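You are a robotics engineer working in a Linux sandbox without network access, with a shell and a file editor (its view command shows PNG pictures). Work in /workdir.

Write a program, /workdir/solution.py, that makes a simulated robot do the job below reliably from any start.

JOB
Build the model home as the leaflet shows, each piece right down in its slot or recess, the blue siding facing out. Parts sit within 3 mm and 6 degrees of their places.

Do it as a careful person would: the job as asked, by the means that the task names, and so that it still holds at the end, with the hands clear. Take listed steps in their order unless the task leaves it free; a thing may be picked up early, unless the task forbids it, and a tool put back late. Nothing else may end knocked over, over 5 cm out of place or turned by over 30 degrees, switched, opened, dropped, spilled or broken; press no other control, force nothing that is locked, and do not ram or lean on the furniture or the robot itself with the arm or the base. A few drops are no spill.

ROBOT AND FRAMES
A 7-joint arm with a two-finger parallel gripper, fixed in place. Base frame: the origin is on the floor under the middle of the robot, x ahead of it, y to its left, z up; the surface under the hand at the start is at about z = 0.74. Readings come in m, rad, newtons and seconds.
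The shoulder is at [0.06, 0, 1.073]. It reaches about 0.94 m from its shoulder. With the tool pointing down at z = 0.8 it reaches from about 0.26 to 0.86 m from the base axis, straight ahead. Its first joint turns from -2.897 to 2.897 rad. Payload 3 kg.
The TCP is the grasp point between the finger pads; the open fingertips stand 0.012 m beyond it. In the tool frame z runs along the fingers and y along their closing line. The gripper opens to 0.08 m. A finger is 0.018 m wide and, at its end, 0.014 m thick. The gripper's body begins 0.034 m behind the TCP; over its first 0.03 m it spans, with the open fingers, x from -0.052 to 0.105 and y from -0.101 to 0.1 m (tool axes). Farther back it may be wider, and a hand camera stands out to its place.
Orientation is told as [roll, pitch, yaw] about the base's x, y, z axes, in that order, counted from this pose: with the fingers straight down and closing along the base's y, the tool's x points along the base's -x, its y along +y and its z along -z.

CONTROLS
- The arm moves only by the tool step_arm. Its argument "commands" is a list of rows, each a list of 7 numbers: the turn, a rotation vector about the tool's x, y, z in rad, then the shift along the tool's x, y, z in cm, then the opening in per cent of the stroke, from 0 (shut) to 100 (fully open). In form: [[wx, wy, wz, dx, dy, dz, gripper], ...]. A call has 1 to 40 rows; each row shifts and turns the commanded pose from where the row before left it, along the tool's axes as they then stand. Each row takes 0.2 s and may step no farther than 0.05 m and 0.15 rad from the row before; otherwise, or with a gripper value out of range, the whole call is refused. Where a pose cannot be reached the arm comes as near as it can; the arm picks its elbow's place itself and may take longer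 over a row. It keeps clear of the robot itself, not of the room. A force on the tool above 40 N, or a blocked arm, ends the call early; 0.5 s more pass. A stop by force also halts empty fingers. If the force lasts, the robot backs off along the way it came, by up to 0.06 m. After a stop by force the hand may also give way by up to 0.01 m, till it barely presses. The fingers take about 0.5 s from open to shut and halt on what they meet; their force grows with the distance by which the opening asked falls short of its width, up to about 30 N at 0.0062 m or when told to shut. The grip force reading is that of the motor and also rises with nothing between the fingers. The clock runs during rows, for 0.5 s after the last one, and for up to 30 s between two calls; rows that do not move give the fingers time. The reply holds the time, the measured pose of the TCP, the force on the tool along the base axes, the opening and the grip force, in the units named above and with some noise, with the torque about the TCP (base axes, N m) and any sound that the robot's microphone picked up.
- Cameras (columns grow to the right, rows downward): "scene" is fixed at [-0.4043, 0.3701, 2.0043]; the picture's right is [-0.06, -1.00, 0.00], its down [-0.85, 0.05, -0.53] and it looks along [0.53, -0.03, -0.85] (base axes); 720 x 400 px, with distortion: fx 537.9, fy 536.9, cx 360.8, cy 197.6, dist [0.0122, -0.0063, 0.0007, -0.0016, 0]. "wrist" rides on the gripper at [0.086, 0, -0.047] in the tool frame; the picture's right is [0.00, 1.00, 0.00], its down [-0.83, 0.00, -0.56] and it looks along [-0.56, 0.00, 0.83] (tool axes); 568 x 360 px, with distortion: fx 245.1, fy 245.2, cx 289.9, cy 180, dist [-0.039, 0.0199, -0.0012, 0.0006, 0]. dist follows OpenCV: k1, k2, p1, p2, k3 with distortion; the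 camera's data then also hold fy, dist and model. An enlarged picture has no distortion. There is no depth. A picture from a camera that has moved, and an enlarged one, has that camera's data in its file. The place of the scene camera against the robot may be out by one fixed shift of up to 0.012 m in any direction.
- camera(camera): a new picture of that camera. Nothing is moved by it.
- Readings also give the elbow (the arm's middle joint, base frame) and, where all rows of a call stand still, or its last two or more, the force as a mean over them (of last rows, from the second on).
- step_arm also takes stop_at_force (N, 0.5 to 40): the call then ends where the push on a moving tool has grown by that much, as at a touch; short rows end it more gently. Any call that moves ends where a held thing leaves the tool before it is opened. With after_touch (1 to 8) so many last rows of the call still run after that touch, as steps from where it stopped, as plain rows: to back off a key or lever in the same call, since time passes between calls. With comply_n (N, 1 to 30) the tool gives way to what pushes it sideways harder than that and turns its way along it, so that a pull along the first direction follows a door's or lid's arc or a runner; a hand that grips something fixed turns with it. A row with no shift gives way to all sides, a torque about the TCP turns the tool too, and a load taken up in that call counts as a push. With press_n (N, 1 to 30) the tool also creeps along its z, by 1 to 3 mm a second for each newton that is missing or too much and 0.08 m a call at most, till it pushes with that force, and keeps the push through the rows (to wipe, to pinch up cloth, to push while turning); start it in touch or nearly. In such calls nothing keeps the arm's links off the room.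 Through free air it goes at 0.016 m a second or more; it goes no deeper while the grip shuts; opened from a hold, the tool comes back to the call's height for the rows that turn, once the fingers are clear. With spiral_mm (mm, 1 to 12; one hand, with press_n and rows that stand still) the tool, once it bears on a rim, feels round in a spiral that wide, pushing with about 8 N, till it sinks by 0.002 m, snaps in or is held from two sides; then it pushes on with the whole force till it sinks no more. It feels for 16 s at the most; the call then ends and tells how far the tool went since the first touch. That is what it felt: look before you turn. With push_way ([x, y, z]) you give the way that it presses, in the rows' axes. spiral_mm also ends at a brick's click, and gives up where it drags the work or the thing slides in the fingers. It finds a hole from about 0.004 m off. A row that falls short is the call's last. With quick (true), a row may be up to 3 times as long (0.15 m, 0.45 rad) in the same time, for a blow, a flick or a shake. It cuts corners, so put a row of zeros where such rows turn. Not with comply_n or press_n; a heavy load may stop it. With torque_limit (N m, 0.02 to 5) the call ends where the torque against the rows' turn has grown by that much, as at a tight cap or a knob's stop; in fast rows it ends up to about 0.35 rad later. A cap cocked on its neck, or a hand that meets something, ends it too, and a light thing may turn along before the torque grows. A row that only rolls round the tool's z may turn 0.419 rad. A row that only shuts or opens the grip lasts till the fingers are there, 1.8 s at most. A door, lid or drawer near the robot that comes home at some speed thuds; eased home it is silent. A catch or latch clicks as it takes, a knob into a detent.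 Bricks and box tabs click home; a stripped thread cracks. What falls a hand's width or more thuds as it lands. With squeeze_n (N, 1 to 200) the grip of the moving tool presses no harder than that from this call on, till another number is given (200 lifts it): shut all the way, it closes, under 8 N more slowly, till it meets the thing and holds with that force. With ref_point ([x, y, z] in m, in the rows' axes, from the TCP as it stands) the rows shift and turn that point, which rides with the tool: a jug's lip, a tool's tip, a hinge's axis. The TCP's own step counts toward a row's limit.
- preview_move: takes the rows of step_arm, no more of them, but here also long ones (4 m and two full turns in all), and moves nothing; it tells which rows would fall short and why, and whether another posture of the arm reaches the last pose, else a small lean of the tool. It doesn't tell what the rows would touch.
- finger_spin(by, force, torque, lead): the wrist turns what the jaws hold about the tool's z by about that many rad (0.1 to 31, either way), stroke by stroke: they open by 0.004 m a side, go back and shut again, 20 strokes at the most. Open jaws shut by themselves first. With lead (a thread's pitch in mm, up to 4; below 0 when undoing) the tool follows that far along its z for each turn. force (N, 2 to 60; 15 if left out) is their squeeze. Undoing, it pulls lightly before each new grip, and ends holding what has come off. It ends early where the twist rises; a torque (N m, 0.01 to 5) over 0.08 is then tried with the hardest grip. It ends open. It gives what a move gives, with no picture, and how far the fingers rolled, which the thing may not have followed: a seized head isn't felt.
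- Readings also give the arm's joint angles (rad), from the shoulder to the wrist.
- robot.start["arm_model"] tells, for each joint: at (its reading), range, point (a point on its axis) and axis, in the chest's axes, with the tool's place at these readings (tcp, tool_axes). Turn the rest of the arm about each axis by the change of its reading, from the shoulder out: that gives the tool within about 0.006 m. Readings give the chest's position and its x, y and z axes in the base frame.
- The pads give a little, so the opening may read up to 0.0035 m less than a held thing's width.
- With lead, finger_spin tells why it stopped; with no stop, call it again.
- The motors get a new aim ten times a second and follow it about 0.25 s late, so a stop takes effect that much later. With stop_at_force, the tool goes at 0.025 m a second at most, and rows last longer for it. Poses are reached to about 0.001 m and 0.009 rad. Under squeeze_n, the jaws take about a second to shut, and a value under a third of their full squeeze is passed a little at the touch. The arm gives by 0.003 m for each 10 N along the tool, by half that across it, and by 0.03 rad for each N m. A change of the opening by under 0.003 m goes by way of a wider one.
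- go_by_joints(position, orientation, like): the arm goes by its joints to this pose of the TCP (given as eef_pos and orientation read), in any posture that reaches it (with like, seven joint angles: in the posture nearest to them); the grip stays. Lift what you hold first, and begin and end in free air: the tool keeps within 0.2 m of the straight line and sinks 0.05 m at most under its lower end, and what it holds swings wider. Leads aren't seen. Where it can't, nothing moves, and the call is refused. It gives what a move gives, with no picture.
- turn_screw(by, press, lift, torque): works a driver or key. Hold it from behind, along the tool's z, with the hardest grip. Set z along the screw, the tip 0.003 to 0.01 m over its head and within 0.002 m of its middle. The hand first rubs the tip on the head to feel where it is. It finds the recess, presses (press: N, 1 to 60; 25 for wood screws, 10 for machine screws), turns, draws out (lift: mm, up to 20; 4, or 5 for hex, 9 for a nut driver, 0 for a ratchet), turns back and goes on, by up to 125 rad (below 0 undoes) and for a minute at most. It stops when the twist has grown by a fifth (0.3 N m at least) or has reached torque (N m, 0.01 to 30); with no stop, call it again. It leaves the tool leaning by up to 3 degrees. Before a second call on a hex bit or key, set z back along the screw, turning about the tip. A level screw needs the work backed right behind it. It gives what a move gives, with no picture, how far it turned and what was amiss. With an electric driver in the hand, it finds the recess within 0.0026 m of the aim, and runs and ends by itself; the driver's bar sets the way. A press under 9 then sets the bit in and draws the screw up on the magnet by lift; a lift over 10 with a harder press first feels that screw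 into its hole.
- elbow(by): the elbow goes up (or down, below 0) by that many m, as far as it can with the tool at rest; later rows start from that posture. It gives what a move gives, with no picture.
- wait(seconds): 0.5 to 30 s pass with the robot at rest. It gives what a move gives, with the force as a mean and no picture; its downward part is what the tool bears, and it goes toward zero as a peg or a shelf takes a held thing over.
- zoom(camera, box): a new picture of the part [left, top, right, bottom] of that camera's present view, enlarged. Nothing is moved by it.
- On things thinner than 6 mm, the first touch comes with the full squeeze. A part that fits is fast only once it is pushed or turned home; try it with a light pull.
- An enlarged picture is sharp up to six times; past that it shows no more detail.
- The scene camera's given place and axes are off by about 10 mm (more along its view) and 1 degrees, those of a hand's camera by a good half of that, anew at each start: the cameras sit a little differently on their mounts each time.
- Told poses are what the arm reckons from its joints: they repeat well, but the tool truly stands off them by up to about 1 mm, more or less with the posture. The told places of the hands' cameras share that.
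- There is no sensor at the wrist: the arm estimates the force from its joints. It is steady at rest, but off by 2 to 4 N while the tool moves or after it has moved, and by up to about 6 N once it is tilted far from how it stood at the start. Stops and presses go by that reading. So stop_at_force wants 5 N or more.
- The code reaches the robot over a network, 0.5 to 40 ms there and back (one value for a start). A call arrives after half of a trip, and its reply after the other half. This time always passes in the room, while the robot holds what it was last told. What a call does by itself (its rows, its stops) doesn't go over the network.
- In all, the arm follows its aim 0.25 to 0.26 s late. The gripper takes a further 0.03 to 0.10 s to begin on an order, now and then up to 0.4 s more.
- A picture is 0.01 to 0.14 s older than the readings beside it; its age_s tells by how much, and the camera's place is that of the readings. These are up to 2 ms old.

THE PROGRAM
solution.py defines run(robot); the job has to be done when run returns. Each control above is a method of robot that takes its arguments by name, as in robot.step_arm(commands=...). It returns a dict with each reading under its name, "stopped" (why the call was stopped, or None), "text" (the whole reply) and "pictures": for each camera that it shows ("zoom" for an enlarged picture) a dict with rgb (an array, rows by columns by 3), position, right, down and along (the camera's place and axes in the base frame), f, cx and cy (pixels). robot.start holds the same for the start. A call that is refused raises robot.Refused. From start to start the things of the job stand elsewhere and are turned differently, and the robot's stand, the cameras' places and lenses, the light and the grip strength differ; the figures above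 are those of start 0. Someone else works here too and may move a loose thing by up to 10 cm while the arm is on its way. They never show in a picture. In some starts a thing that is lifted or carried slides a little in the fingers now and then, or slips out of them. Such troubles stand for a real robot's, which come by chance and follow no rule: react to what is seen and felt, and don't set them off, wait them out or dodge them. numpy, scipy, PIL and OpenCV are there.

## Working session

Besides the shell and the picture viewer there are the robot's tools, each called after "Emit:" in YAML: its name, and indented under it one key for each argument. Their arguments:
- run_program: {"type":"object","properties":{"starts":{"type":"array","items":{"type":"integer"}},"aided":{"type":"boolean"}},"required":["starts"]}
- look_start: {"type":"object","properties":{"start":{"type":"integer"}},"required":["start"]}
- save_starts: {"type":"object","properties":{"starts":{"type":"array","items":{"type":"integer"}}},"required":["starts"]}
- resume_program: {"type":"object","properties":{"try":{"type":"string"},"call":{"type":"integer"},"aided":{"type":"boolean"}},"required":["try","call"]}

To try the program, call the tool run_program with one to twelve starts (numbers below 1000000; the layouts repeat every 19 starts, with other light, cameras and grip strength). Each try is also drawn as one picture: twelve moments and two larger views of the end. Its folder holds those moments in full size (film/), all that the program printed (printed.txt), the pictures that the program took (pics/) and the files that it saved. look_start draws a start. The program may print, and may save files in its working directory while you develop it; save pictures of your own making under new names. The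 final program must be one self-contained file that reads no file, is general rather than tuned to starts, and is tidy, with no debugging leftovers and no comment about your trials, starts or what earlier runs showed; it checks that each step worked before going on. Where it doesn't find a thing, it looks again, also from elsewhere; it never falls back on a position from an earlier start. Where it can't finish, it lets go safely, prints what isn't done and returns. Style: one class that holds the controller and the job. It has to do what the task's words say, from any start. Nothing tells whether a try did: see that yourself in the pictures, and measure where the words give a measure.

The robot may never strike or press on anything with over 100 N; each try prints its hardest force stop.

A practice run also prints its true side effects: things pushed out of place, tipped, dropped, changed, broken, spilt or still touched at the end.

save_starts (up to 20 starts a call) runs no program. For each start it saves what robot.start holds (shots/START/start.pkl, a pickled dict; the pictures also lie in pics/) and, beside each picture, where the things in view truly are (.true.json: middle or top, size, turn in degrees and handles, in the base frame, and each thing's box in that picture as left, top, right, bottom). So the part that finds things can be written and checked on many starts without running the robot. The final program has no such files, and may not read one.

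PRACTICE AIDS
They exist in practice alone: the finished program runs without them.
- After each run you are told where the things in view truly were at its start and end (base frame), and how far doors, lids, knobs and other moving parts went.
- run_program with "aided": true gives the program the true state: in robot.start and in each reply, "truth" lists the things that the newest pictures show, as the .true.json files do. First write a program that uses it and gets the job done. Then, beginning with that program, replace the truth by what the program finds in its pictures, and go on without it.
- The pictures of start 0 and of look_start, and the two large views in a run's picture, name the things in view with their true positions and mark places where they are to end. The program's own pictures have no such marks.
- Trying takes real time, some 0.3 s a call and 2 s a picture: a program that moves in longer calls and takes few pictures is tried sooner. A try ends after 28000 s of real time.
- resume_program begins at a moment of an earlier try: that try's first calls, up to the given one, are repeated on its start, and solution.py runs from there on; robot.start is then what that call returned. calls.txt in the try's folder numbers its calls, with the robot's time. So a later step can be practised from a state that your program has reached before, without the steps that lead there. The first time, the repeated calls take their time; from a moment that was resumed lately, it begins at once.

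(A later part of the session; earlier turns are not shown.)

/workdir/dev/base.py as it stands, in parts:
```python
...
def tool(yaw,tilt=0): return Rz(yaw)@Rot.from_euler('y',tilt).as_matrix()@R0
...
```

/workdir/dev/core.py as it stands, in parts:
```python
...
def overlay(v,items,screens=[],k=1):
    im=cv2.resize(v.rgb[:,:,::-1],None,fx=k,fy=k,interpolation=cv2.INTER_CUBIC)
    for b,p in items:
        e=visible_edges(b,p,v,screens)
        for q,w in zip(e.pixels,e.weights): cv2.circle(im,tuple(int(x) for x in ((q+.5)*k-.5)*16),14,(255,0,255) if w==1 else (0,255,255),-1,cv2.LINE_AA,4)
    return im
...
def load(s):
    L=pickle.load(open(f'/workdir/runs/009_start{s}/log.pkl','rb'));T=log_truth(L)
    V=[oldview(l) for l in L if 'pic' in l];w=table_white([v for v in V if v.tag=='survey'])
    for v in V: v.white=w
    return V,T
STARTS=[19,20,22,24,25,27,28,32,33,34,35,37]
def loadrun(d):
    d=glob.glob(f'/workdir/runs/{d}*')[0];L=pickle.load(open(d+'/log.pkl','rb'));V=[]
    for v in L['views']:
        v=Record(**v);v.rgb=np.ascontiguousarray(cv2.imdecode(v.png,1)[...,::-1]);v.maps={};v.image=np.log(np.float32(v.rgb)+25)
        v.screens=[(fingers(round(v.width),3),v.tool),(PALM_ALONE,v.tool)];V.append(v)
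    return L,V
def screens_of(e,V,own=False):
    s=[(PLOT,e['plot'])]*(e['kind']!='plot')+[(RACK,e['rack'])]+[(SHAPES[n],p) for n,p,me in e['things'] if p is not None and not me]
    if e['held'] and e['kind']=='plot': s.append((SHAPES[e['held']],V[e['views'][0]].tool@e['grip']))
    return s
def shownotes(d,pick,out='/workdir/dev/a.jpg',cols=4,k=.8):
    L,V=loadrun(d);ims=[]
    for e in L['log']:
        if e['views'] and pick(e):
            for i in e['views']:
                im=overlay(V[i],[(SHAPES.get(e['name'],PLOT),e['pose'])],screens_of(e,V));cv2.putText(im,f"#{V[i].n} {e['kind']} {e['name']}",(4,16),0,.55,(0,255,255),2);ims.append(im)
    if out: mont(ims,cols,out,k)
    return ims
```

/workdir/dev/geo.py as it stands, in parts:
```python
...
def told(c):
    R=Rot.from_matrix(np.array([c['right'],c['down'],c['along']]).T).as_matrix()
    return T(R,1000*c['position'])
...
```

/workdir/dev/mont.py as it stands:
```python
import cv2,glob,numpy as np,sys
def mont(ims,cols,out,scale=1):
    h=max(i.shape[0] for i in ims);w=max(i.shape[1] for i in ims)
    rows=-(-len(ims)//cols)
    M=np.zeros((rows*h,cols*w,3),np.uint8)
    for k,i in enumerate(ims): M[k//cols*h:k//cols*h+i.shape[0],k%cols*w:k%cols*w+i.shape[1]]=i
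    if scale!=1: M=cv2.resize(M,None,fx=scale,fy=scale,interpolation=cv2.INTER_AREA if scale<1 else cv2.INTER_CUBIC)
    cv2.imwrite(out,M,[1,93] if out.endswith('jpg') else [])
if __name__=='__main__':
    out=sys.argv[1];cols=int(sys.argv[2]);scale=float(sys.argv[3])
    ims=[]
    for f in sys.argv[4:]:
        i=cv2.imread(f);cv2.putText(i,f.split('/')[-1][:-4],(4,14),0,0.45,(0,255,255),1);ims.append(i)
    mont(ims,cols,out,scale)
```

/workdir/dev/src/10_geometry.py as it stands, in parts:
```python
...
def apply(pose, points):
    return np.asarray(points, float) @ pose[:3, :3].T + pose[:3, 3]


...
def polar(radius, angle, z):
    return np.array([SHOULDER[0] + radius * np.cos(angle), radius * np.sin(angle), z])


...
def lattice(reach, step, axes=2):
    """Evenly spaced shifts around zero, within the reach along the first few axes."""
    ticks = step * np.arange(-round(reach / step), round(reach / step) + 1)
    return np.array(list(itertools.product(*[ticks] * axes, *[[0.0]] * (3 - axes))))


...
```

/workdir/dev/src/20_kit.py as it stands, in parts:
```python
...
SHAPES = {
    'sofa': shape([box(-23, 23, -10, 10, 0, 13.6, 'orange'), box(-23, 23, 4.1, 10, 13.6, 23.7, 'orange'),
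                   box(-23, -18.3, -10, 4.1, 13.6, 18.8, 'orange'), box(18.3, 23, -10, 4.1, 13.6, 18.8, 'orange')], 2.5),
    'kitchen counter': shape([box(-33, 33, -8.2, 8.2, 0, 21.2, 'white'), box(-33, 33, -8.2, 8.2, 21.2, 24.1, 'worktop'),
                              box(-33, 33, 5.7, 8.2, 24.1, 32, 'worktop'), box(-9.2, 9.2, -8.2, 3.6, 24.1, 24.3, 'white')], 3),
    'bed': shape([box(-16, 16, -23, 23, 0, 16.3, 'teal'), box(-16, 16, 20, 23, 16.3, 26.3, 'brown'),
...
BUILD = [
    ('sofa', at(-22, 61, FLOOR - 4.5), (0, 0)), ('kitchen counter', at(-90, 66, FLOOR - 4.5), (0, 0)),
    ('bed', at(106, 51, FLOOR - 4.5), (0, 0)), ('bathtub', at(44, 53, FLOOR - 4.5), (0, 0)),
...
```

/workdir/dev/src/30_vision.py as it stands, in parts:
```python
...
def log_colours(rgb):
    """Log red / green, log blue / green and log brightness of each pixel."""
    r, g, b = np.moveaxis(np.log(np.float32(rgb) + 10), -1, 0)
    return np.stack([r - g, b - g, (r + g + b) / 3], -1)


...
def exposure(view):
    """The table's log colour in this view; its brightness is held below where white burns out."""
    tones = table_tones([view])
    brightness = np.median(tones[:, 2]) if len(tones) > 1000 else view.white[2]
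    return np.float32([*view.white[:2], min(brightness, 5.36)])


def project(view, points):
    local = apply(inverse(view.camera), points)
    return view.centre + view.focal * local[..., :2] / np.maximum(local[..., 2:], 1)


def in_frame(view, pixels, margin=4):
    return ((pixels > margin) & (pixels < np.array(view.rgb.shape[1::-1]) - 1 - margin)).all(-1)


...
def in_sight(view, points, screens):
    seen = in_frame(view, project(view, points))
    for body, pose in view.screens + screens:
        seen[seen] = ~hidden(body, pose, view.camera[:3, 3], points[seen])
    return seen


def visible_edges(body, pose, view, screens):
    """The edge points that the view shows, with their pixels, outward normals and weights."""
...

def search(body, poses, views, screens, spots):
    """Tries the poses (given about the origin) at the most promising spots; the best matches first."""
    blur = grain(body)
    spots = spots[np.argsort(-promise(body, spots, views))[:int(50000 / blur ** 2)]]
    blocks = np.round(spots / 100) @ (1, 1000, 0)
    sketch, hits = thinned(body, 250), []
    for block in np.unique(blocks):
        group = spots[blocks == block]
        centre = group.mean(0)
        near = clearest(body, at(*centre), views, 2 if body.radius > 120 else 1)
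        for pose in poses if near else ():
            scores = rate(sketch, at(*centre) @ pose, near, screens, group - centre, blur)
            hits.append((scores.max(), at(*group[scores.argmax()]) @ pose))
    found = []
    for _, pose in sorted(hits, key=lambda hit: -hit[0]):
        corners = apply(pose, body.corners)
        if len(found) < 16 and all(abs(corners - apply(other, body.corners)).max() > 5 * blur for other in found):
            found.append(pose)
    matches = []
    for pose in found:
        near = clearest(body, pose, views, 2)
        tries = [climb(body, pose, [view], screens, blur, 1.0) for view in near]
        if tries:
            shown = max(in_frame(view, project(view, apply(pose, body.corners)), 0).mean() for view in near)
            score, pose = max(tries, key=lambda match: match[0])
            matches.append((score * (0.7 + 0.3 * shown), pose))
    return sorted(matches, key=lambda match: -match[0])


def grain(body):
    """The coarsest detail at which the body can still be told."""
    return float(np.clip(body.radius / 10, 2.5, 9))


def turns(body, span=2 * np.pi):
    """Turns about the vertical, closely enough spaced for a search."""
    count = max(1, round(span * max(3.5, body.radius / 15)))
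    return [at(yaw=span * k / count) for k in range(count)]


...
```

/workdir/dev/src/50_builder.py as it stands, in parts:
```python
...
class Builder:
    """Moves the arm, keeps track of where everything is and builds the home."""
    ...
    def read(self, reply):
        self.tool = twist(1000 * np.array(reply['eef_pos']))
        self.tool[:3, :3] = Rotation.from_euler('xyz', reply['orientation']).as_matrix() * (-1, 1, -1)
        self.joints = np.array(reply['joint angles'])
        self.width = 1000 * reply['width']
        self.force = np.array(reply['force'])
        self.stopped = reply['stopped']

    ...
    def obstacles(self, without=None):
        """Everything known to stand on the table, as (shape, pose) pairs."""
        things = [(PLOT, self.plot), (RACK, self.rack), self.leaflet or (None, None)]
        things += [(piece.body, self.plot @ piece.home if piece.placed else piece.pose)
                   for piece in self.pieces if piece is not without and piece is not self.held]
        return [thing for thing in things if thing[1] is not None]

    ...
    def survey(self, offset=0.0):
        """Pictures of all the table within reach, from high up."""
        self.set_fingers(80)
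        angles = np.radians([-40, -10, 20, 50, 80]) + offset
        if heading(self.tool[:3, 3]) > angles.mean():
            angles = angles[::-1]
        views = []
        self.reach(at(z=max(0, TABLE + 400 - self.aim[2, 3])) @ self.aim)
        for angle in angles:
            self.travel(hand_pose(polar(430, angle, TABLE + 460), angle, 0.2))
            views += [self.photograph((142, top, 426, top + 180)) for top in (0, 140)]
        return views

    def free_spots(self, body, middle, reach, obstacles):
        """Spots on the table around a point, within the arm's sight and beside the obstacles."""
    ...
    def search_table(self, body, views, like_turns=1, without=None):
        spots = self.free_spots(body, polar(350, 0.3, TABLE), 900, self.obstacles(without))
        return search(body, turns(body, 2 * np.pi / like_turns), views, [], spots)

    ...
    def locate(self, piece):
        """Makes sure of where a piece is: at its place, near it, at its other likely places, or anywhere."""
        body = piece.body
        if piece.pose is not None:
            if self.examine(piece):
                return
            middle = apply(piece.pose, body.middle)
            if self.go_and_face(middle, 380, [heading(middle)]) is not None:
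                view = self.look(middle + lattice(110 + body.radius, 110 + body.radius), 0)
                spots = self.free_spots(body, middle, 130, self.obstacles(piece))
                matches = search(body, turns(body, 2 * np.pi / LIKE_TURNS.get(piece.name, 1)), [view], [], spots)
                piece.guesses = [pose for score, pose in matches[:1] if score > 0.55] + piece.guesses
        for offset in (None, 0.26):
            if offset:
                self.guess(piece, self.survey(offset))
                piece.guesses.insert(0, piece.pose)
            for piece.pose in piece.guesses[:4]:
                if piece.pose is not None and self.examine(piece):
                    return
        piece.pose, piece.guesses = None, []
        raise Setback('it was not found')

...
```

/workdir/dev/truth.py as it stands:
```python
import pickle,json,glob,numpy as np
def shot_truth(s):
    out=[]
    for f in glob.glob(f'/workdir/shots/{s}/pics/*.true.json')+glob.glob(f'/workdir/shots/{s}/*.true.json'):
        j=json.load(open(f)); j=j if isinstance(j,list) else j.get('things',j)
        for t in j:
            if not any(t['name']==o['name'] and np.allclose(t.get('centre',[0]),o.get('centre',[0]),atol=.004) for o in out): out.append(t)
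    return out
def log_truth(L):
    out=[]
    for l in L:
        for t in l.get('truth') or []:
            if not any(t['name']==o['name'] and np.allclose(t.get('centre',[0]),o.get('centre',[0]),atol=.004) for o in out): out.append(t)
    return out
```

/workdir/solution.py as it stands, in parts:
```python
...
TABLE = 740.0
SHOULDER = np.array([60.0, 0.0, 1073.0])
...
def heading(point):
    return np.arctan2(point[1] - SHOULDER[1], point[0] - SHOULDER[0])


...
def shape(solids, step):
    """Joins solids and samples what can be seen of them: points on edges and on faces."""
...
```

```bash
cd /workdir; export OMP_NUM_THREADS=1; cat > dev/t1.py <<'E'
exec(open('/workdir/dev/core.py').read())
L,V=loadrun('010_start42')
seen={}
for v in V:
    for t in v.truth or []:
        if t['name'] not in seen: seen[t['name']]=1; print({k:x for k,x in t.items() if k not in('box',)})
print()
for v in V:
    for t in v.truth or []:
        if t['name']=='model kitchen counter' and v.n<135: print(v.n,t['centre'],t['yaw'],t['tilt'], v.tool[:3,3])
for v in V[-8:]:
    for t in v.truth or []:
        if t['name']=='model tree': print(v.n,t['centre'],t['yaw'],t['tilt'], t.get('size'), v.tool[:3,3], v.tool[:3,2])
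E
python3 dev/t1.py
```

```text
{'name': 'model plot', 'centre': [0.395, 0.424, 0.754], 'size': [0.32, 0.194, 0.028], 'yaw': 145.0, 'tilt': 0, 'foot_top_z': [0.74, 0.768]}
{'name': 'model door wall', 'centre': [0.181, 0.529, 0.78], 'size': [0.28, 0.006, 0.066], 'yaw': 40.0, 'tilt': 0, 'foot_top_z': [0.746, 0.813]}
{'name': 'model window wall', 'centre': [0.155, 0.561, 0.78], 'size': [0.28, 0.006, 0.066], 'yaw': 40.0, 'tilt': 0, 'foot_top_z': [0.746, 0.813]}
{'name': 'model end wall', 'centre': [0.043, 0.578, 0.78], 'size': [0.107, 0.006, 0.066], 'yaw': 40.0, 'tilt': 0, 'foot_top_z': [0.746, 0.813]}
{'name': 'model partition', 'centre': [0.07, 0.545, 0.78], 'size': [0.107, 0.006, 0.066], 'yaw': 40.0, 'tilt': 0, 'foot_top_z': [0.746, 0.813]}
{'name': 'model kitchen counter', 'centre': [0.516, 0.196, 0.756], 'size': [0.066, 0.017, 0.032], 'yaw': 61.0, 'tilt': 0, 'foot_top_z': [0.74, 0.772]}
{'name': 'model sofa', 'centre': [0.542, 0.092, 0.752], 'size': [0.046, 0.02, 0.024], 'yaw': 149.0, 'tilt': 0, 'foot_top_z': [0.74, 0.764]}
{'name': 'model bathtub', 'centre': [0.606, -0.049, 0.749], 'size': [0.02, 0.038, 0.019], 'yaw': -85.0, 'tilt': 0, 'foot_top_z': [0.74, 0.759]}
{'name': 'model bed', 'centre': [0.462, 0.129, 0.753], 'size': [0.032, 0.046, 0.026], 'yaw': 92.0, 'tilt': 0, 'foot_top_z': [0.74, 0.766]}
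{'name': 'model porch', 'centre': [0.625, 0.079, 0.758], 'size': [0.064, 0.028, 0.036], 'yaw': -134.0, 'tilt': 0, 'foot_top_z': [0.74, 0.776]}
{'name': 'model steps', 'centre': [0.568, 0.16, 0.748], 'size': [0.028, 0.016, 0.016], 'yaw': -109.0, 'tilt': 0, 'foot_top_z': [0.74, 0.756]}
{'name': 'model tree', 'centre': [0.295, 0.268, 0.769], 'size': [0.021, 0.021, 0.058], 'yaw': -29.0, 'tilt': 0, 'foot_top_z': [0.74, 0.798]}
{'name': 'model roof', 'centre': [0.677, 0.208, 0.763], 'size': [0.138, 0.136, 0.045], 'yaw': -42.0, 'tilt': 0, 'foot_top_z': [0.74, 0.785]}

4 [0.516, 0.196, 0.756] 61.0 0 [ 134.43  423.72 1199.86]
5 [0.516, 0.196, 0.756] 61.0 0 [ 134.45  423.71 1199.86]
7 [0.516, 0.196, 0.756] 61.0 0 [ 336.46  329.57 1199.93]
8 [0.516, 0.196, 0.756] 61.0 0 [ 336.47  329.57 1199.94]
10 [0.516, 0.196, 0.756] 61.0 0 [ 464.38  146.54 1199.83]
11 [0.516, 0.196, 0.756] 61.0 0 [ 464.38  146.54 1199.83]
13 [0.516, 0.196, 0.756] 61.0 0 [ 483.52  -74.84 1199.72]
14 [0.516, 0.196, 0.756] 61.0 0 [ 483.52  -74.85 1199.72]
16 [0.516, 0.196, 0.756] 61.0 0 [ 388.82 -276.14 1200.07]
17 [0.516, 0.196, 0.756] 61.0 0 [ 388.82 -276.14 1200.07]
21 [0.516, 0.196, 0.756] 61.0 0 [357.54 451.43 981.98]
23 [0.516, 0.196, 0.756] 61.0 0 [401.71 327.52 956.07]
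25 [0.516, 0.196, 0.756] 61.0 0 [312.24 326.68 948.84]
27 [0.516, 0.196, 0.756] 61.0 0 [291.58 413.99 955.03]
29 [0.516, 0.196, 0.756] 61.0 0 [420.13 401.95 981.82]
32 [0.516, 0.196, 0.756] 61.0 0 [ 391.36  347.62 1170.42]
34 [0.516, 0.196, 0.756] 61.0 0 [ 320.85  403.   1170.58]
37 [0.516, 0.196, 0.756] 61.0 0 [544.83  93.71 891.86]
39 [0.516, 0.196, 0.756] 61.0 0 [540.97  95.82 891.83]
42 [0.516, 0.196, 0.756] 61.0 0 [542.6   92.74 799.84]
51 [0.516, 0.196, 0.756] 61.0 0 [378.68 361.98 811.12]
52 [0.516, 0.196, 0.756] 61.0 0 [378.67 361.98 811.12]
55 [0.516, 0.196, 0.756] 61.0 0 [378.19 361.38 795.84]
56 [0.516, 0.196, 0.756] 61.0 0 [378.29 361.39 795.84]
59 [0.516, 0.196, 0.756] 61.0 0 [378.69 361.48 782.74]
60 [0.516, 0.196, 0.756] 61.0 0 [378.68 361.58 782.73]
65 [0.516, 0.196, 0.756] 61.0 0 [514.58 197.39 901.42]
67 [0.516, 0.196, 0.756] 61.0 0 [517.31 198.22 901.  ]
70 [0.516, 0.196, 0.756] 61.0 0 [516.55 195.93 809.03]
77 [0.542, 0.257, 0.756] 62.0 0 [515.28 197.31 901.07]
79 [0.542, 0.257, 0.756] 62.0 0 [518.35 198.32 901.28]
81 [0.542, 0.257, 0.756] 62.0 0 [ 453.2   171.5  1053.94]
84 [0.542, 0.257, 0.756] 62.0 0 [ 41.66 440.93 901.39]
86 [0.542, 0.257, 0.756] 62.0 0 [ 41.56 443.38 901.34]
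90 [0.542, 0.257, 0.756] 62.0 0 [711.71 -24.44 900.84]
92 [0.542, 0.257, 0.756] 62.0 0 [714.17 -25.39 901.01]
96 [0.542, 0.257, 0.756] 62.0 0 [-23.93 714.9  900.83]
98 [0.542, 0.257, 0.756] 62.0 0 [-25.29 718.   900.71]
100 [0.542, 0.257, 0.756] 62.0 0 [411.57 698.66 992.45]
102 [0.542, 0.257, 0.756] 62.0 0 [ 492.76  681.   1019.76]
111 [0.542, 0.257, 0.756] 62.0 0 [  22.81  428.49 1199.95]
112 [0.542, 0.257, 0.756] 62.0 0 [  22.95  428.59 1199.97]
114 [0.542, 0.257, 0.756] 62.0 0 [ 242.82  389.81 1199.77]
115 [0.542, 0.257, 0.756] 62.0 0 [ 242.84  389.81 1199.78]
117 [0.542, 0.257, 0.756] 62.0 0 [ 412.47  245.8  1200.33]
118 [0.542, 0.257, 0.756] 62.0 0 [ 412.48  245.8  1200.35]
120 [0.542, 0.257, 0.756] 62.0 0 [ 488.38   36.25 1200.32]
121 [0.542, 0.257, 0.756] 62.0 0 [ 488.38   36.26 1200.32]
123 [0.542, 0.257, 0.756] 62.0 0 [ 449.04 -183.09 1199.96]
124 [0.542, 0.257, 0.756] 62.0 0 [ 449.04 -183.09 1199.96]
127 [0.542, 0.257, 0.756] 62.0 0 [539.9  259.18 901.03]
129 [0.542, 0.257, 0.756] 62.0 0 [544.15 259.49 901.1 ]
133 [0.542, 0.257, 0.756] 62.0 0 [540.53 254.51 811.02]
473 [0.295, 0.268, 0.769] -29.0 0 [0.021, 0.021, 0.058] [595.53  12.68 911.58] [ 0. -0. -1.]
473 [0.594, 0.013, 0.769] -74.0 0 [0.021, 0.021, 0.058] [595.53  12.68 911.58] [ 0. -0. -1.]
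476 [0.295, 0.268, 0.769] -29.0 0 [0.021, 0.021, 0.058] [596.25  13.26 839.47] [-0.33  0.09 -0.94]
476 [0.594, 0.013, 0.769] -74.0 0 [0.021, 0.021, 0.058] [596.25  13.26 839.47] [-0.33  0.09 -0.94]
484 [0.295, 0.268, 0.769] -29.0 0 [0.021, 0.021, 0.058] [538.47 412.45 924.28] [-0.28 -0.19 -0.94]
484 [0.537, 0.411, 0.914] -24.0 0 [0.021, 0.021, 0.058] [538.47 412.45 924.28] [-0.28 -0.19 -0.94]
485 [0.295, 0.268, 0.769] -29.0 0 [0.021, 0.021, 0.058] [538.47 412.35 924.38] [-0.28 -0.19 -0.94]
485 [0.537, 0.411, 0.914] -24.0 0 [0.021, 0.021, 0.058] [538.47 412.35 924.38] [-0.28 -0.19 -0.94]
488 [0.295, 0.268, 0.769] -29.0 0 [0.021, 0.021, 0.058] [539.92 412.97 803.24] [-0.3  -0.21 -0.93]
488 [0.538, 0.412, 0.793] -24.0 2 [0.021, 0.021, 0.058] [539.92 412.97 803.24] [-0.3  -0.21 -0.93]
489 [0.295, 0.268, 0.769] -29.0 0 [0.021, 0.021, 0.058] [539.92 412.97 803.24] [-0.3  -0.21 -0.93]
489 [0.538, 0.412, 0.793] -24.0 2 [0.021, 0.021, 0.058] [539.92 412.97 803.24] [-0.3  -0.21 -0.93]
495 [0.295, 0.268, 0.769] -29.0 0 [0.021, 0.021, 0.058] [541.22 413.17 787.7 ] [-0.3  -0.21 -0.93]
495 [0.539, 0.411, 0.78] -25.0 6 [0.021, 0.021, 0.058] [541.22 413.17 787.7 ] [-0.3  -0.21 -0.93]
496 [0.295, 0.268, 0.769] -29.0 0 [0.021, 0.021, 0.058] [541.21 413.17 787.7 ] [-0.3  -0.21 -0.93]
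496 [0.539, 0.411, 0.78] -25.0 6 [0.021, 0.021, 0.058] [541.21 413.17 787.7 ] [-0.3  -0.21 -0.93]
```

```bash
cd /workdir; export OMP_NUM_THREADS=1; cat > dev/t1.py <<'E'
exec(open('/workdir/dev/core.py').read())
L,V=loadrun('010_start38')
ims=[]
for v in V:
    t=[t for t in v.truth if t['name']=='model leaflet']; p=[t for t in v.truth if t['name']=='model plot']
    print(v.n,v.tool[:3,3],v.tool[:3,2],t and (t[0]['centre'],t[0]['yaw']),p and (p[0]['centre'],p[0]['yaw']))
    im=v.rgb[...,::-1].copy();cv2.putText(im,f"#{v.n}",(4,16),0,.55,(0,255,255),2);ims.append(im)
mont(ims,4,'dev/a.jpg',.6)
E
python3 dev/t1.py; cat runs/010_start38/calls.txt | tail -22
```

```text
4 [ 388.98 -276.5  1200.54] [ 0.16 -0.13 -0.98] [] ([0.399, 0.366, 0.754], 143.0)
5 [ 388.88 -276.51 1200.55] [ 0.16 -0.13 -0.98] [] ([0.399, 0.366, 0.754], 143.0)
7 [ 483.32  -74.15 1200.57] [ 0.19 -0.03 -0.98] [] ([0.399, 0.366, 0.754], 143.0)
8 [ 483.32  -74.26 1200.58] [ 0.19 -0.03 -0.98] [] ([0.399, 0.366, 0.754], 143.0)
10 [ 464.17  148.07 1200.14] [ 0.19  0.07 -0.98] [] ([0.399, 0.366, 0.754], 143.0)
11 [ 463.98  147.53 1199.72] [ 0.19  0.07 -0.98] [] ([0.399, 0.366, 0.754], 143.0)
13 [ 336.42  330.52 1200.89] [ 0.13  0.16 -0.98] [] ([0.399, 0.366, 0.754], 143.0)
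14 [ 336.41  329.76 1200.26] [ 0.13  0.15 -0.98] [] ([0.399, 0.366, 0.754], 143.0)
16 [ 134.03  424.84 1200.93] [ 0.03  0.19 -0.98] [] ([0.399, 0.366, 0.754], 143.0)
17 [ 134.13  424.94 1200.84] [ 0.03  0.2  -0.98] [] ([0.399, 0.366, 0.754], 143.0)
21 [ 680.31  390.31 1084.35] [-0.12 -0.09 -0.99] [] ([0.399, 0.366, 0.754], 143.0)
24 [656.5  457.68 948.72] [ 0.38  0.29 -0.88] [] ([0.399, 0.366, 0.754], 143.0)
27 [ 595.85  500.53 1084.01] [-0.12 -0.09 -0.99] [] ([0.399, 0.366, 0.754], 143.0)
29 [ 614.23  493.73 1015.88] [-0.1  -0.11 -0.99] [] ([0.399, 0.366, 0.754], 143.0)
32 [550.16 527.85 948.66] [ 0.33  0.36 -0.88] [] ([0.399, 0.366, 0.754], 143.0)
35 [ 511.22  589.08 1015.72] [-0.1  -0.11 -0.99] [] ([0.399, 0.366, 0.754], 143.0)
14 9.2 s zoom
15 10.8 s go_by_joints
16 10.8 s zoom
17 10.8 s zoom
18 17.9 s go_by_joints
19 19.6 s go_by_joints
20 22.0 s go_by_joints
21 22.0 s zoom
22 24.5 s go_by_joints
23 26.1 s go_by_joints
24 26.2 s zoom
25 27.9 s go_by_joints
26 29.5 s go_by_joints
27 29.6 s zoom
28 31.5 s go_by_joints
29 31.6 s zoom
30 33.2 s go_by_joints
31 34.8 s go_by_joints
32 34.8 s zoom
33 36.4 s go_by_joints
34 38.0 s go_by_joints
35 38.1 s zoom
```

View /workdir/dev/a.jpg

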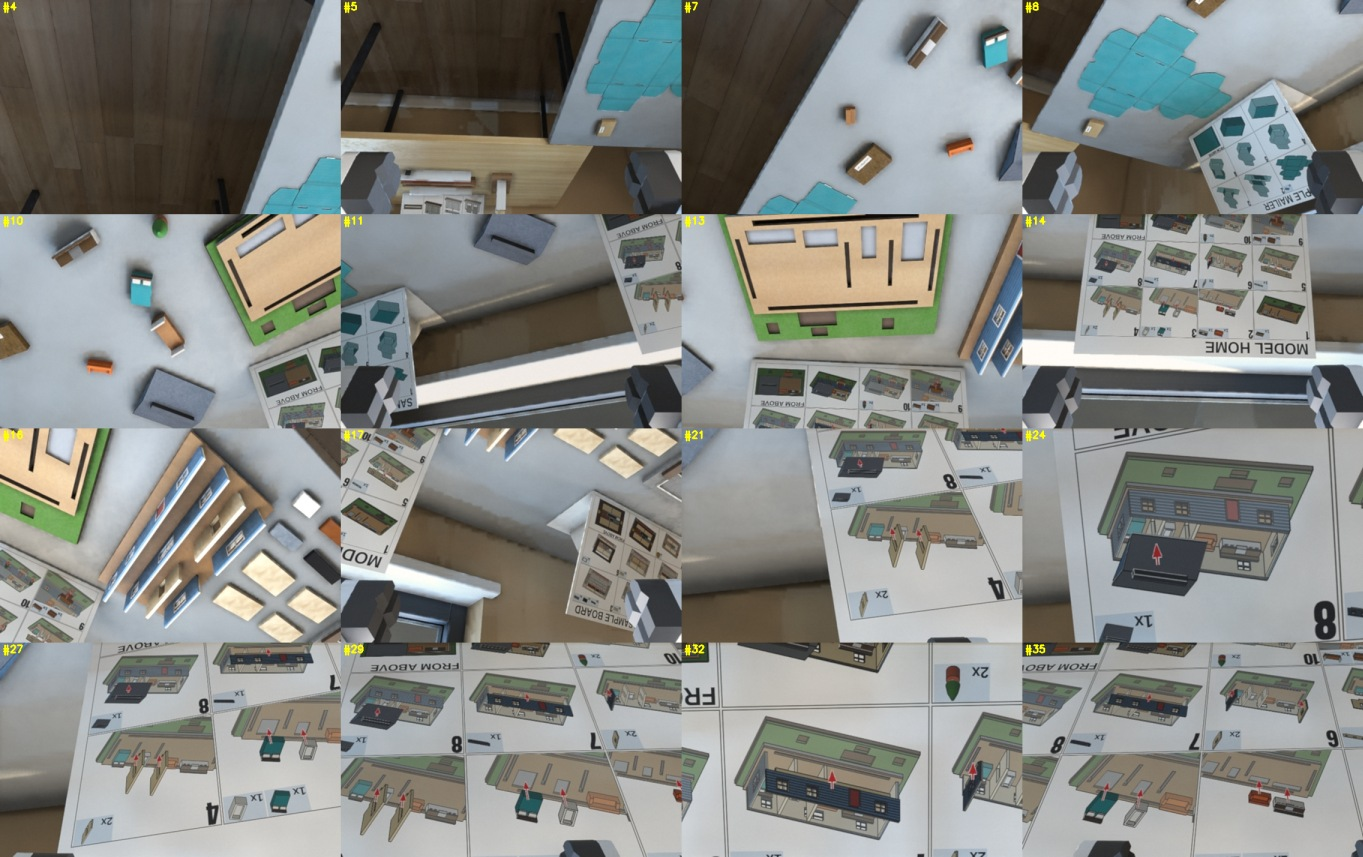

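```bash
cd /workdir; export OMP_NUM_THREADS=1; cat > dev/t1.py <<'E'
exec(open('/workdir/dev/core.py').read())
def foot(v):
    h,w=v.rgb.shape[:2];o=[]
    for px in((w/2,0),(w/2,h),(0,0),(0,h)):
        d=v.camera[:3,:3]@np.r_[(np.array(px)-v.centre)/v.focal,1];p=v.camera[:3,3]+d*(TABLE-v.camera[2,3])/d[2]
        o.append((round(np.linalg.norm((p-SHOULDER)[:2])),round(np.degrees(heading(p)))))
    return o
for r in('010_start38','010_start42','010_start46'):
    L,V=loadrun(r)
    for v in V[4:6]: print(r,v.n,v.focal,v.centre,v.camera[:3,3],v.camera[:3,2],foot(v))
for s in (19,20,22):
    V,T=load(s)
    for v in [v for v in V if v.tag=='survey'][4:6]: print(s,v.focal,v.centre,v.camera[:3,3],v.camera[:3,2],v.tool[:3,3],v.tool[:3,2],foot(v))
E
python3 dev/t1.py; grep -n "survey" runs/009_start19/solution.py
```

```text
010_start38 10 478.7 [296.1 357.1] [ 375.7  116.4 1228.7] [ 0.67  0.24 -0.7 ] [(413, 19), (835, 19), (479, -11), (940, -7)]
010_start38 11 477.6 [296.1  78.6] [ 376.34  115.74 1229.14] [ 0.67  0.24 -0.7 ] [(696, 19), (2275, 19), (788, -8), (2516, -5)]
010_start42 10 478.7 [296.1 357.1] [ 376.36  111.63 1230.88] [ 0.67  0.25 -0.7 ] [(411, 18), (835, 19), (485, -11), (949, -7)]
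010_start42 11 477.6 [296.1  78.6] [ 376.36  111.63 1230.88] [ 0.67  0.25 -0.7 ] [(694, 18), (2264, 19), (795, -8), (2542, -5)]
010_start46 11 478.7 [296.1 357.1] [ 375.56  117.21 1232.43] [ 0.67  0.24 -0.7 ] [(415, 19), (841, 19), (477, -10), (939, -7)]
010_start46 12 477.6 [296.1  78.6] [ 375.46  117.31 1232.43] [ 0.67  0.24 -0.7 ] [(699, 19), (2306, 19), (786, -8), (2510, -5)]
19 478.7 [296.1 357.1] [ 394.4  121.5 1262.9] [ 0.37  0.13 -0.92] [ 464.1  146.6 1199.9] [-0.18 -0.07 -0.98] [(227, 17), (577, 18), (351, -30), (675, -11)]
19 477.6 [296.1  78.6] [ 394.4  121.5 1262.9] [ 0.37  0.13 -0.92] [ 464.1  146.6 1199.9] [-0.18 -0.07 -0.98] [(482, 18), (1053, 19), (584, -14), (1153, -4)]
20 478.7 [296.1 357.1] [ 393.3  120.4 1262.8] [ 0.36  0.13 -0.92] [ 463.7  146.6 1200. ] [-0.19 -0.07 -0.98] [(225, 17), (574, 18), (348, -30), (672, -12)]
20 477.6 [296.1  78.6] [ 393.3  120.4 1262.8] [ 0.36  0.13 -0.92] [ 463.7  146.6 1200. ] [-0.19 -0.07 -0.98] [(479, 18), (1049, 19), (580, -15), (1146, -4)]
22 478.7 [296.1 357.1] [ 394.   121.1 1263.3] [ 0.36  0.13 -0.92] [ 464.4  146.5 1200.1] [-0.19 -0.07 -0.98] [(223, 17), (572, 19), (348, -30), (671, -12)]
22 477.6 [296.1  78.6] [ 394.   121.1 1263.3] [ 0.36  0.13 -0.92] [ 464.4  146.5 1200.1] [-0.19 -0.07 -0.98] [(478, 18), (1044, 19), (580, -15), (1141, -4)]
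74:        d.shot('survey',box=[142,0,426,180]);d.shot('survey',box=[142,140,426,320])
```

```bash
cd /workdir; export OMP_NUM_THREADS=1; cat > dev/t1.py <<'E'
exec(open('/workdir/dev/core.py').read())
L,V=loadrun('010_start42')
e=[e for e in L['log'] if e['n']==79][0]
v=[v for v in V if v.n==81][0]
obs=screens_of(e,V)
print([(n,p[:2,3]) for n,p,me in e['things']])
body=SHAPES['kitchen counter']
spots=Builder.free_spots(None,body,np.array([516,196,740.]),130,obs)
m=search(body,turns(body),[v],[],spots)
for s,p in m[:5]: print(s,p[:2,3],np.degrees(np.arctan2(p[1,0],p[0,0])))
mont([overlay(v,[(body,p) for s,p in m[:2]]+obs[2:],k=2)],1,'dev/a.jpg',1)
E
python3 dev/t1.py; cat dev/t_plan.py
```

```text
[('sofa', array([378.31, 361.35])), ('kitchen counter', array([516.82, 196.11])), ('bed', array([461.94, 129.22])), ('bathtub', array([606.87, -48.65])), ('partition', array([ 70.23, 546.33])), ('partition', array([186.22, 642.38])), ('window wall', array([155.01, 562.01])), ('end wall', array([ 43.44, 578.68])), ('end wall', array([159.44, 674.73])), ('door wall', array([181.8 , 529.66])), ('roof', array([675.62, 209.18])), ('porch', array([625.04,  79.84])), ('steps', array([566.87, 160.52])), ('tree', array([592.92,  13.78])), ('tree', array([216.71, 439.32]))]
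0.5557820576284996 [374.41  90.9 ] -44.885974891413035
0.5505286442456115 [391.36  74.53] 135.29852363655715
0.5090729517219914 [541.05 256.75] 62.58975647889134
0.45849634208903123 [542.93 256.17] -120.27503249676285
0.4500117955525902 [543.68 256.09] -118.41983953936715
import time
exec(open('/workdir/dev/core.py').read())
from truth import shot_truth
for s in [int(a) for a in sys.argv[1:]]:
    st=pickle.load(open(f'shots/{s}/start.pkl','rb'));B=Builder(Record(start=st));T=shot_truth(s)
    B.plot=tpose([t for t in T if t['name']=='model plot'][0]);B.rack=tpose([t for t in T if t['name']=='model door wall'][0])@at(0,63)
    for p in B.pieces:
        c=[t for t in T if t['name']=='model '+p.name]
        if c: p.pose=tpose(c[0],TABLE+(6.5 if 'wall' in p.name or 'part' in p.name else 0));T.remove(c[0])
    o='';t0=time.time()
    for p in B.pieces:
        if p.pose is not None:
            try: pl=B.plan_hold(p);o+='%s %.0f/%.0f '%(p.name[:3],pl.merit,np.degrees(np.arccos(-pl.hold[2,2])))
            except Setback: o+='%s NONE(r%.0f) '%(p.name[:3],np.linalg.norm((p.pose[:3,3]-SHOULDER)[:2]))
        p.placed=True
    print(s,o,'%.0fs'%(time.time()-t0),flush=True)
```

View /workdir/dev/a.jpg

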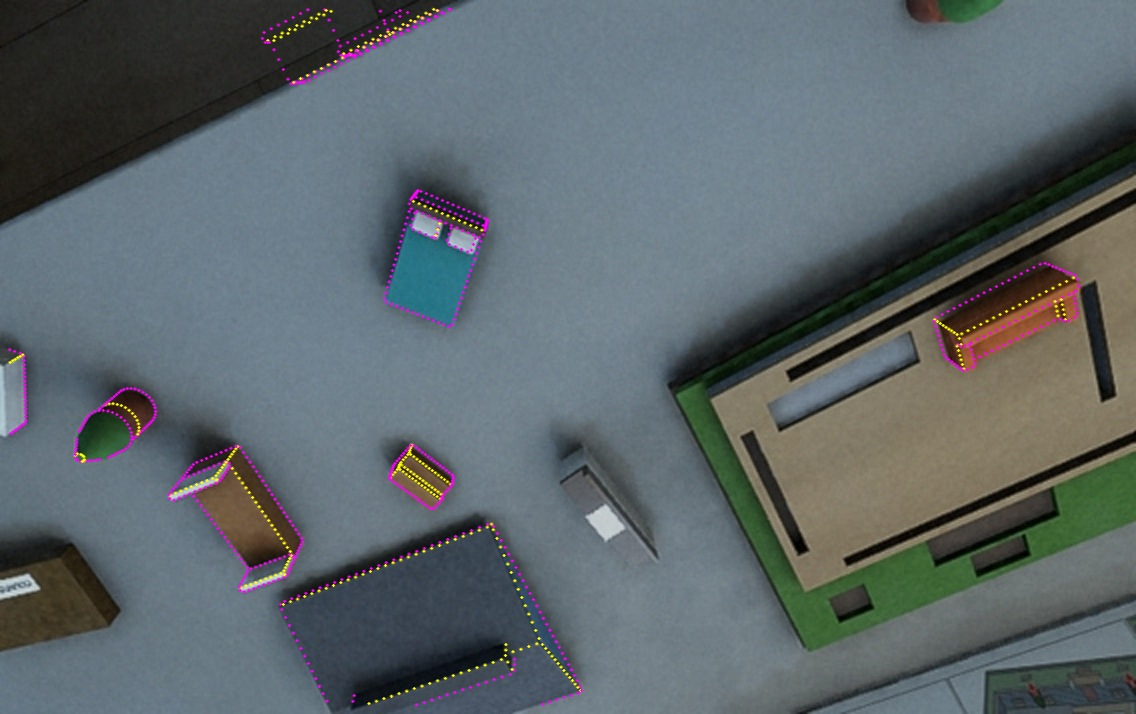

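```bash
cd /workdir; export OMP_NUM_THREADS=1; python3 - <<'E'
import re
def sub(f,a,b,n=1):
    s=open(f).read(); assert s.count(a)>=1,(f,a); open(f,'w').write(s.replace(a,b) if n==0 else s.replace(a,b,n))
V='dev/src/30_vision.py';B='dev/src/50_builder.py';K='dev/src/20_kit.py'
sub(V,'''def search(body, poses, views, screens, spots):
    """Tries the poses (given about the origin) at the most promising spots; the best matches first."""
    blur = grain(body)
''','''def on_bare_table(body, pose, view, neighbours):
    """How far the body is ringed by table in the view, leaving out known neighbours; 0 to 1."""
    edges, eye = visible_edges(body, pose, view, []), view.camera[:3, 3]
    ring = (edges.points + 9 * edges.normals @ view.camera[:3, :2].T)[edges.outline]
    ring = ring[in_sight(view, eye + 1.5 * (ring - eye), [(body, pose)] + neighbours)]
    u, v = project(view, ring).astype(int).T
    pale = log_colours(view.rgb[v, u])[:, 2] > exposure(view)[2] - 0.65
    return min(1, (pale.sum() + 2) / (0.7 * len(pale) + 3))


def search(body, poses, views, neighbours, spots):
    """Tries the poses (given about the origin) at the most promising spots; the best matches first."""
    blur, screens = grain(body), []
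''')
sub(V,'''            score, pose = max(tries, key=lambda match: match[0])
            matches.append((score * (0.7 + 0.3 * shown), pose))''','''            (score, pose), view = max(zip(tries, near), key=lambda match: match[0][0])
            matches.append((score * (0.7 + 0.3 * shown) * (0.4 + 0.6 * on_bare_table(body, pose, view, neighbours)), pose))''')
sub(B,'TABLE + 460), angle, 0.2))','TABLE + 460), angle, -0.2))')
sub(B,'''        spots = self.free_spots(body, polar(350, 0.3, TABLE), 900, self.obstacles(without))
        return search(body, turns(body, 2 * np.pi / like_turns), views, [], spots)''','''        known = self.obstacles(without)
        spots = self.free_spots(body, polar(350, 0.3, TABLE), 900, known)
        return search(body, turns(body, 2 * np.pi / like_turns), views, known, spots)''')
sub(B,"[view], [], spots)","[view], self.obstacles(piece), spots)")
s=open(K).read().replace('FLOOR - 4.5','FLOOR - 4').replace(': 4.5',': 4');open(K,'w').write(s)
E
python3 dev/t1.py; sed -i 's/\[v\],\[\],spots/[v],obs,spots/' dev/t1.py; python3 dev/t1.py; cat dev/t_search.py
```

```text
[('sofa', array([378.31, 361.35])), ('kitchen counter', array([516.82, 196.11])), ('bed', array([461.94, 129.22])), ('bathtub', array([606.87, -48.65])), ('partition', array([ 70.23, 546.33])), ('partition', array([186.22, 642.38])), ('window wall', array([155.01, 562.01])), ('end wall', array([ 43.44, 578.68])), ('end wall', array([159.44, 674.73])), ('door wall', array([181.8 , 529.66])), ('roof', array([675.62, 209.18])), ('porch', array([625.04,  79.84])), ('steps', array([566.87, 160.52])), ('tree', array([592.92,  13.78])), ('tree', array([216.71, 439.32]))]
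0.5557820576284996 [374.41  90.9 ] -44.885974891413035
0.5505286442456115 [391.36  74.53] 135.29852363655715
0.5090729517219914 [541.05 256.75] 62.58975647889134
0.45849634208903123 [542.93 256.17] -120.27503249676285
0.4500117955525902 [543.68 256.09] -118.41983953936715
[('sofa', array([378.31, 361.35])), ('kitchen counter', array([516.82, 196.11])), ('bed', array([461.94, 129.22])), ('bathtub', array([606.87, -48.65])), ('partition', array([ 70.23, 546.33])), ('partition', array([186.22, 642.38])), ('window wall', array([155.01, 562.01])), ('end wall', array([ 43.44, 578.68])), ('end wall', array([159.44, 674.73])), ('door wall', array([181.8 , 529.66])), ('roof', array([675.62, 209.18])), ('porch', array([625.04,  79.84])), ('steps', array([566.87, 160.52])), ('tree', array([592.92,  13.78])), ('tree', array([216.71, 439.32]))]
0.5557820576284996 [374.41  90.9 ] -44.885974891413035
0.5505286442456115 [391.36  74.53] 135.29852363655715
0.5090729517219914 [541.05 256.75] 62.58975647889134
0.45849634208903123 [542.93 256.17] -120.27503249676285
0.4500117955525902 [543.68 256.09] -118.41983953936715
import time
exec(open('/workdir/dev/core.py').read())
cal=pickle.load(open('dev/cal.pkl','rb'))
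SPAN={'roof':1,'bed':2,'tree':0,'porch':1,'sofa':2,'steps':2,'bathtub':1,'kitchen counter':2}
def free(spots,known,margin):
    r=np.linalg.norm((spots-SHOULDER)[:,:2],axis=1);ok=(r>220)&(r<960)
    for b,p in known:
        l=apply(inverse(p),spots)[:,:2];ok&=~((l>b.low[:2]-margin)&(l<b.high[:2]+margin)).all(1)
    return spots[ok]
ims=[]
for s in [int(a) for a in sys.argv[1:]]:
    V,T=load(s);M,P=cal[s];V=[v for v in V if v.tag=='survey'];o=''
    for v in V: v.camera=v.told@M
    known=[(PLOT,P),(FULL_RACK,tpose([t for t in T if t['name']=='model door wall'][0])@at(0,63))]
    for n in SPAN:
        b=SHAPES[n]
        TP=[tpose(t) for t in T if t['name']=='model '+n]
        t0=time.time();R=search(b,turns(b,SPAN[n]*np.pi),V,[],free(np.array([450.,150,TABLE])+lattice(850,1.5*grain(b)),known,8))
        d=[min(np.linalg.norm((p-q)[:2,3]) for q in TP) for sc,p in R]
        good=[(sc,p) for (sc,p),e in zip(R,d) if e<15];bad=[(sc,p) for (sc,p),e in zip(R,d) if e>=15]
        a=np.degrees(turn_of(good[0][1]@inverse(TP[0]))[2]) if good and n!='tree' and SPAN[n]==2 else 0
        g=good[0][0] if good else 0;bb=bad[0][0] if bad else 0
        o+='%s %.2f/%.2f%s %.1fs%s| '%(n[:4],g,bb,' FLIP' if abs(a)>20 else '',time.time()-t0,' !!' if bb>g else '')
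        if bb>g-.03:
            for p in(TP[0],bad[0][1]):
                v=clearest(b,p,V,1)[0];u,w=project(v,apply(p,b.middle)).astype(int)*3;im=cv2.copyMakeBorder(overlay(v,[(b,p)],k=3),150,150,150,150,0)
                ims.append(im[w:w+300,u:u+300])
        known+=[(b,q) for q in TP]
    print(s,o,flush=True)
if ims: mont(ims,6,'dev/s%s.jpg'%sys.argv[1])
```

```bash
cd /workdir; export OMP_NUM_THREADS=1; grep -n "on_bare_table" dev/src/*.py; cat >> dev/t1.py <<'E'
pose=m[0][1];view=v
edges, eye = visible_edges(body, pose, view, []), view.camera[:3, 3]
ring = (edges.points + 9 * edges.normals @ view.camera[:3, :2].T)[edges.outline]
print(len(ring), in_sight(view, eye + 1.5 * (ring - eye), [(body, pose)] + obs).sum(), exposure(view), project(view,ring)[::5], in_frame(view, project(view, apply(pose, body.corners)), 0).mean())
E
python3 dev/t1.py | tail -12
```

```text
dev/src/30_vision.py:167:def on_bare_table(body, pose, view, neighbours):
dev/src/30_vision.py:202:            matches.append((score * (0.7 + 0.3 * shown) * (0.4 + 0.6 * on_bare_table(body, pose, view, neighbours)), pose))
0.5090729517219914 [541.05 256.75] 62.58975647889134
0.45849634208903123 [542.93 256.17] -120.27503249676285
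0.4500117955525902 [543.68 256.09] -118.41983953936715
41 31 [-0.12  0.07  4.89] [[177.76  38.38]
 [174.04  38.99]
 [194.54  31.45]
 [211.7   23.14]
 [229.23  14.65]
 [172.48  39.25]
 [182.59   2.02]
 [164.15  11.37]
 [194.22  17.71]] 0.4375
```

```bash
cd /workdir; export OMP_NUM_THREADS=1; cat > dev/t1.py <<'E'
exec(open('/workdir/dev/core.py').read())
cal=pickle.load(open('dev/cal.pkl','rb'))
CELL=5.
ims=[]
for s in STARTS[:8]:
    V,T=load(s);M,P=cal[s];V=[v for v in V if v.tag=='survey']
    for v in V: v.camera=v.told@M
    grid=lattice(1000,CELL)+(0,0,TABLE);n=int(np.sqrt(len(grid)))
    tones=np.full((len(grid),3),-9.,np.float32);best=np.full(len(grid),9.);rgb=np.zeros((len(grid),3),np.uint8)
    for v in V:
        px=project(v,grid);off=abs(px/v.rgb.shape[1::-1]-.5).max(1);ok=in_sight(v,grid,[])&(off<best)
        u,w=px[ok].astype(int).T;tones[ok]=log_colours(cv2.blur(v.rgb,(3,3))[w,u])-exposure(v);best[ok]=off[ok];rgb[ok]=v.rgb[w,u]
    bare=np.uint8((abs(tones[:,:2]).max(1)<.1)&(tones[:,2]>-.6)).reshape(n,n)
    op=cv2.morphologyEx(bare,cv2.MORPH_OPEN,np.ones((3,3)))
    cs=cv2.findContours(op,cv2.RETR_EXTERNAL,cv2.CHAIN_APPROX_SIMPLE)[0];h=cv2.convexHull(max(cs,key=cv2.contourArea))
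    a=rgb.reshape(n,n,3)[...,::-1].copy();b=cv2.cvtColor(bare*255,8);cv2.polylines(b,[h],True,(0,0,255))
    ims+= [x[160:,80:][::-1,::-1] for x in (a,b)]
mont(ims,4,'dev/a.jpg',1.1)
E
python3 dev/t1.py
```

```text
(no output)
```

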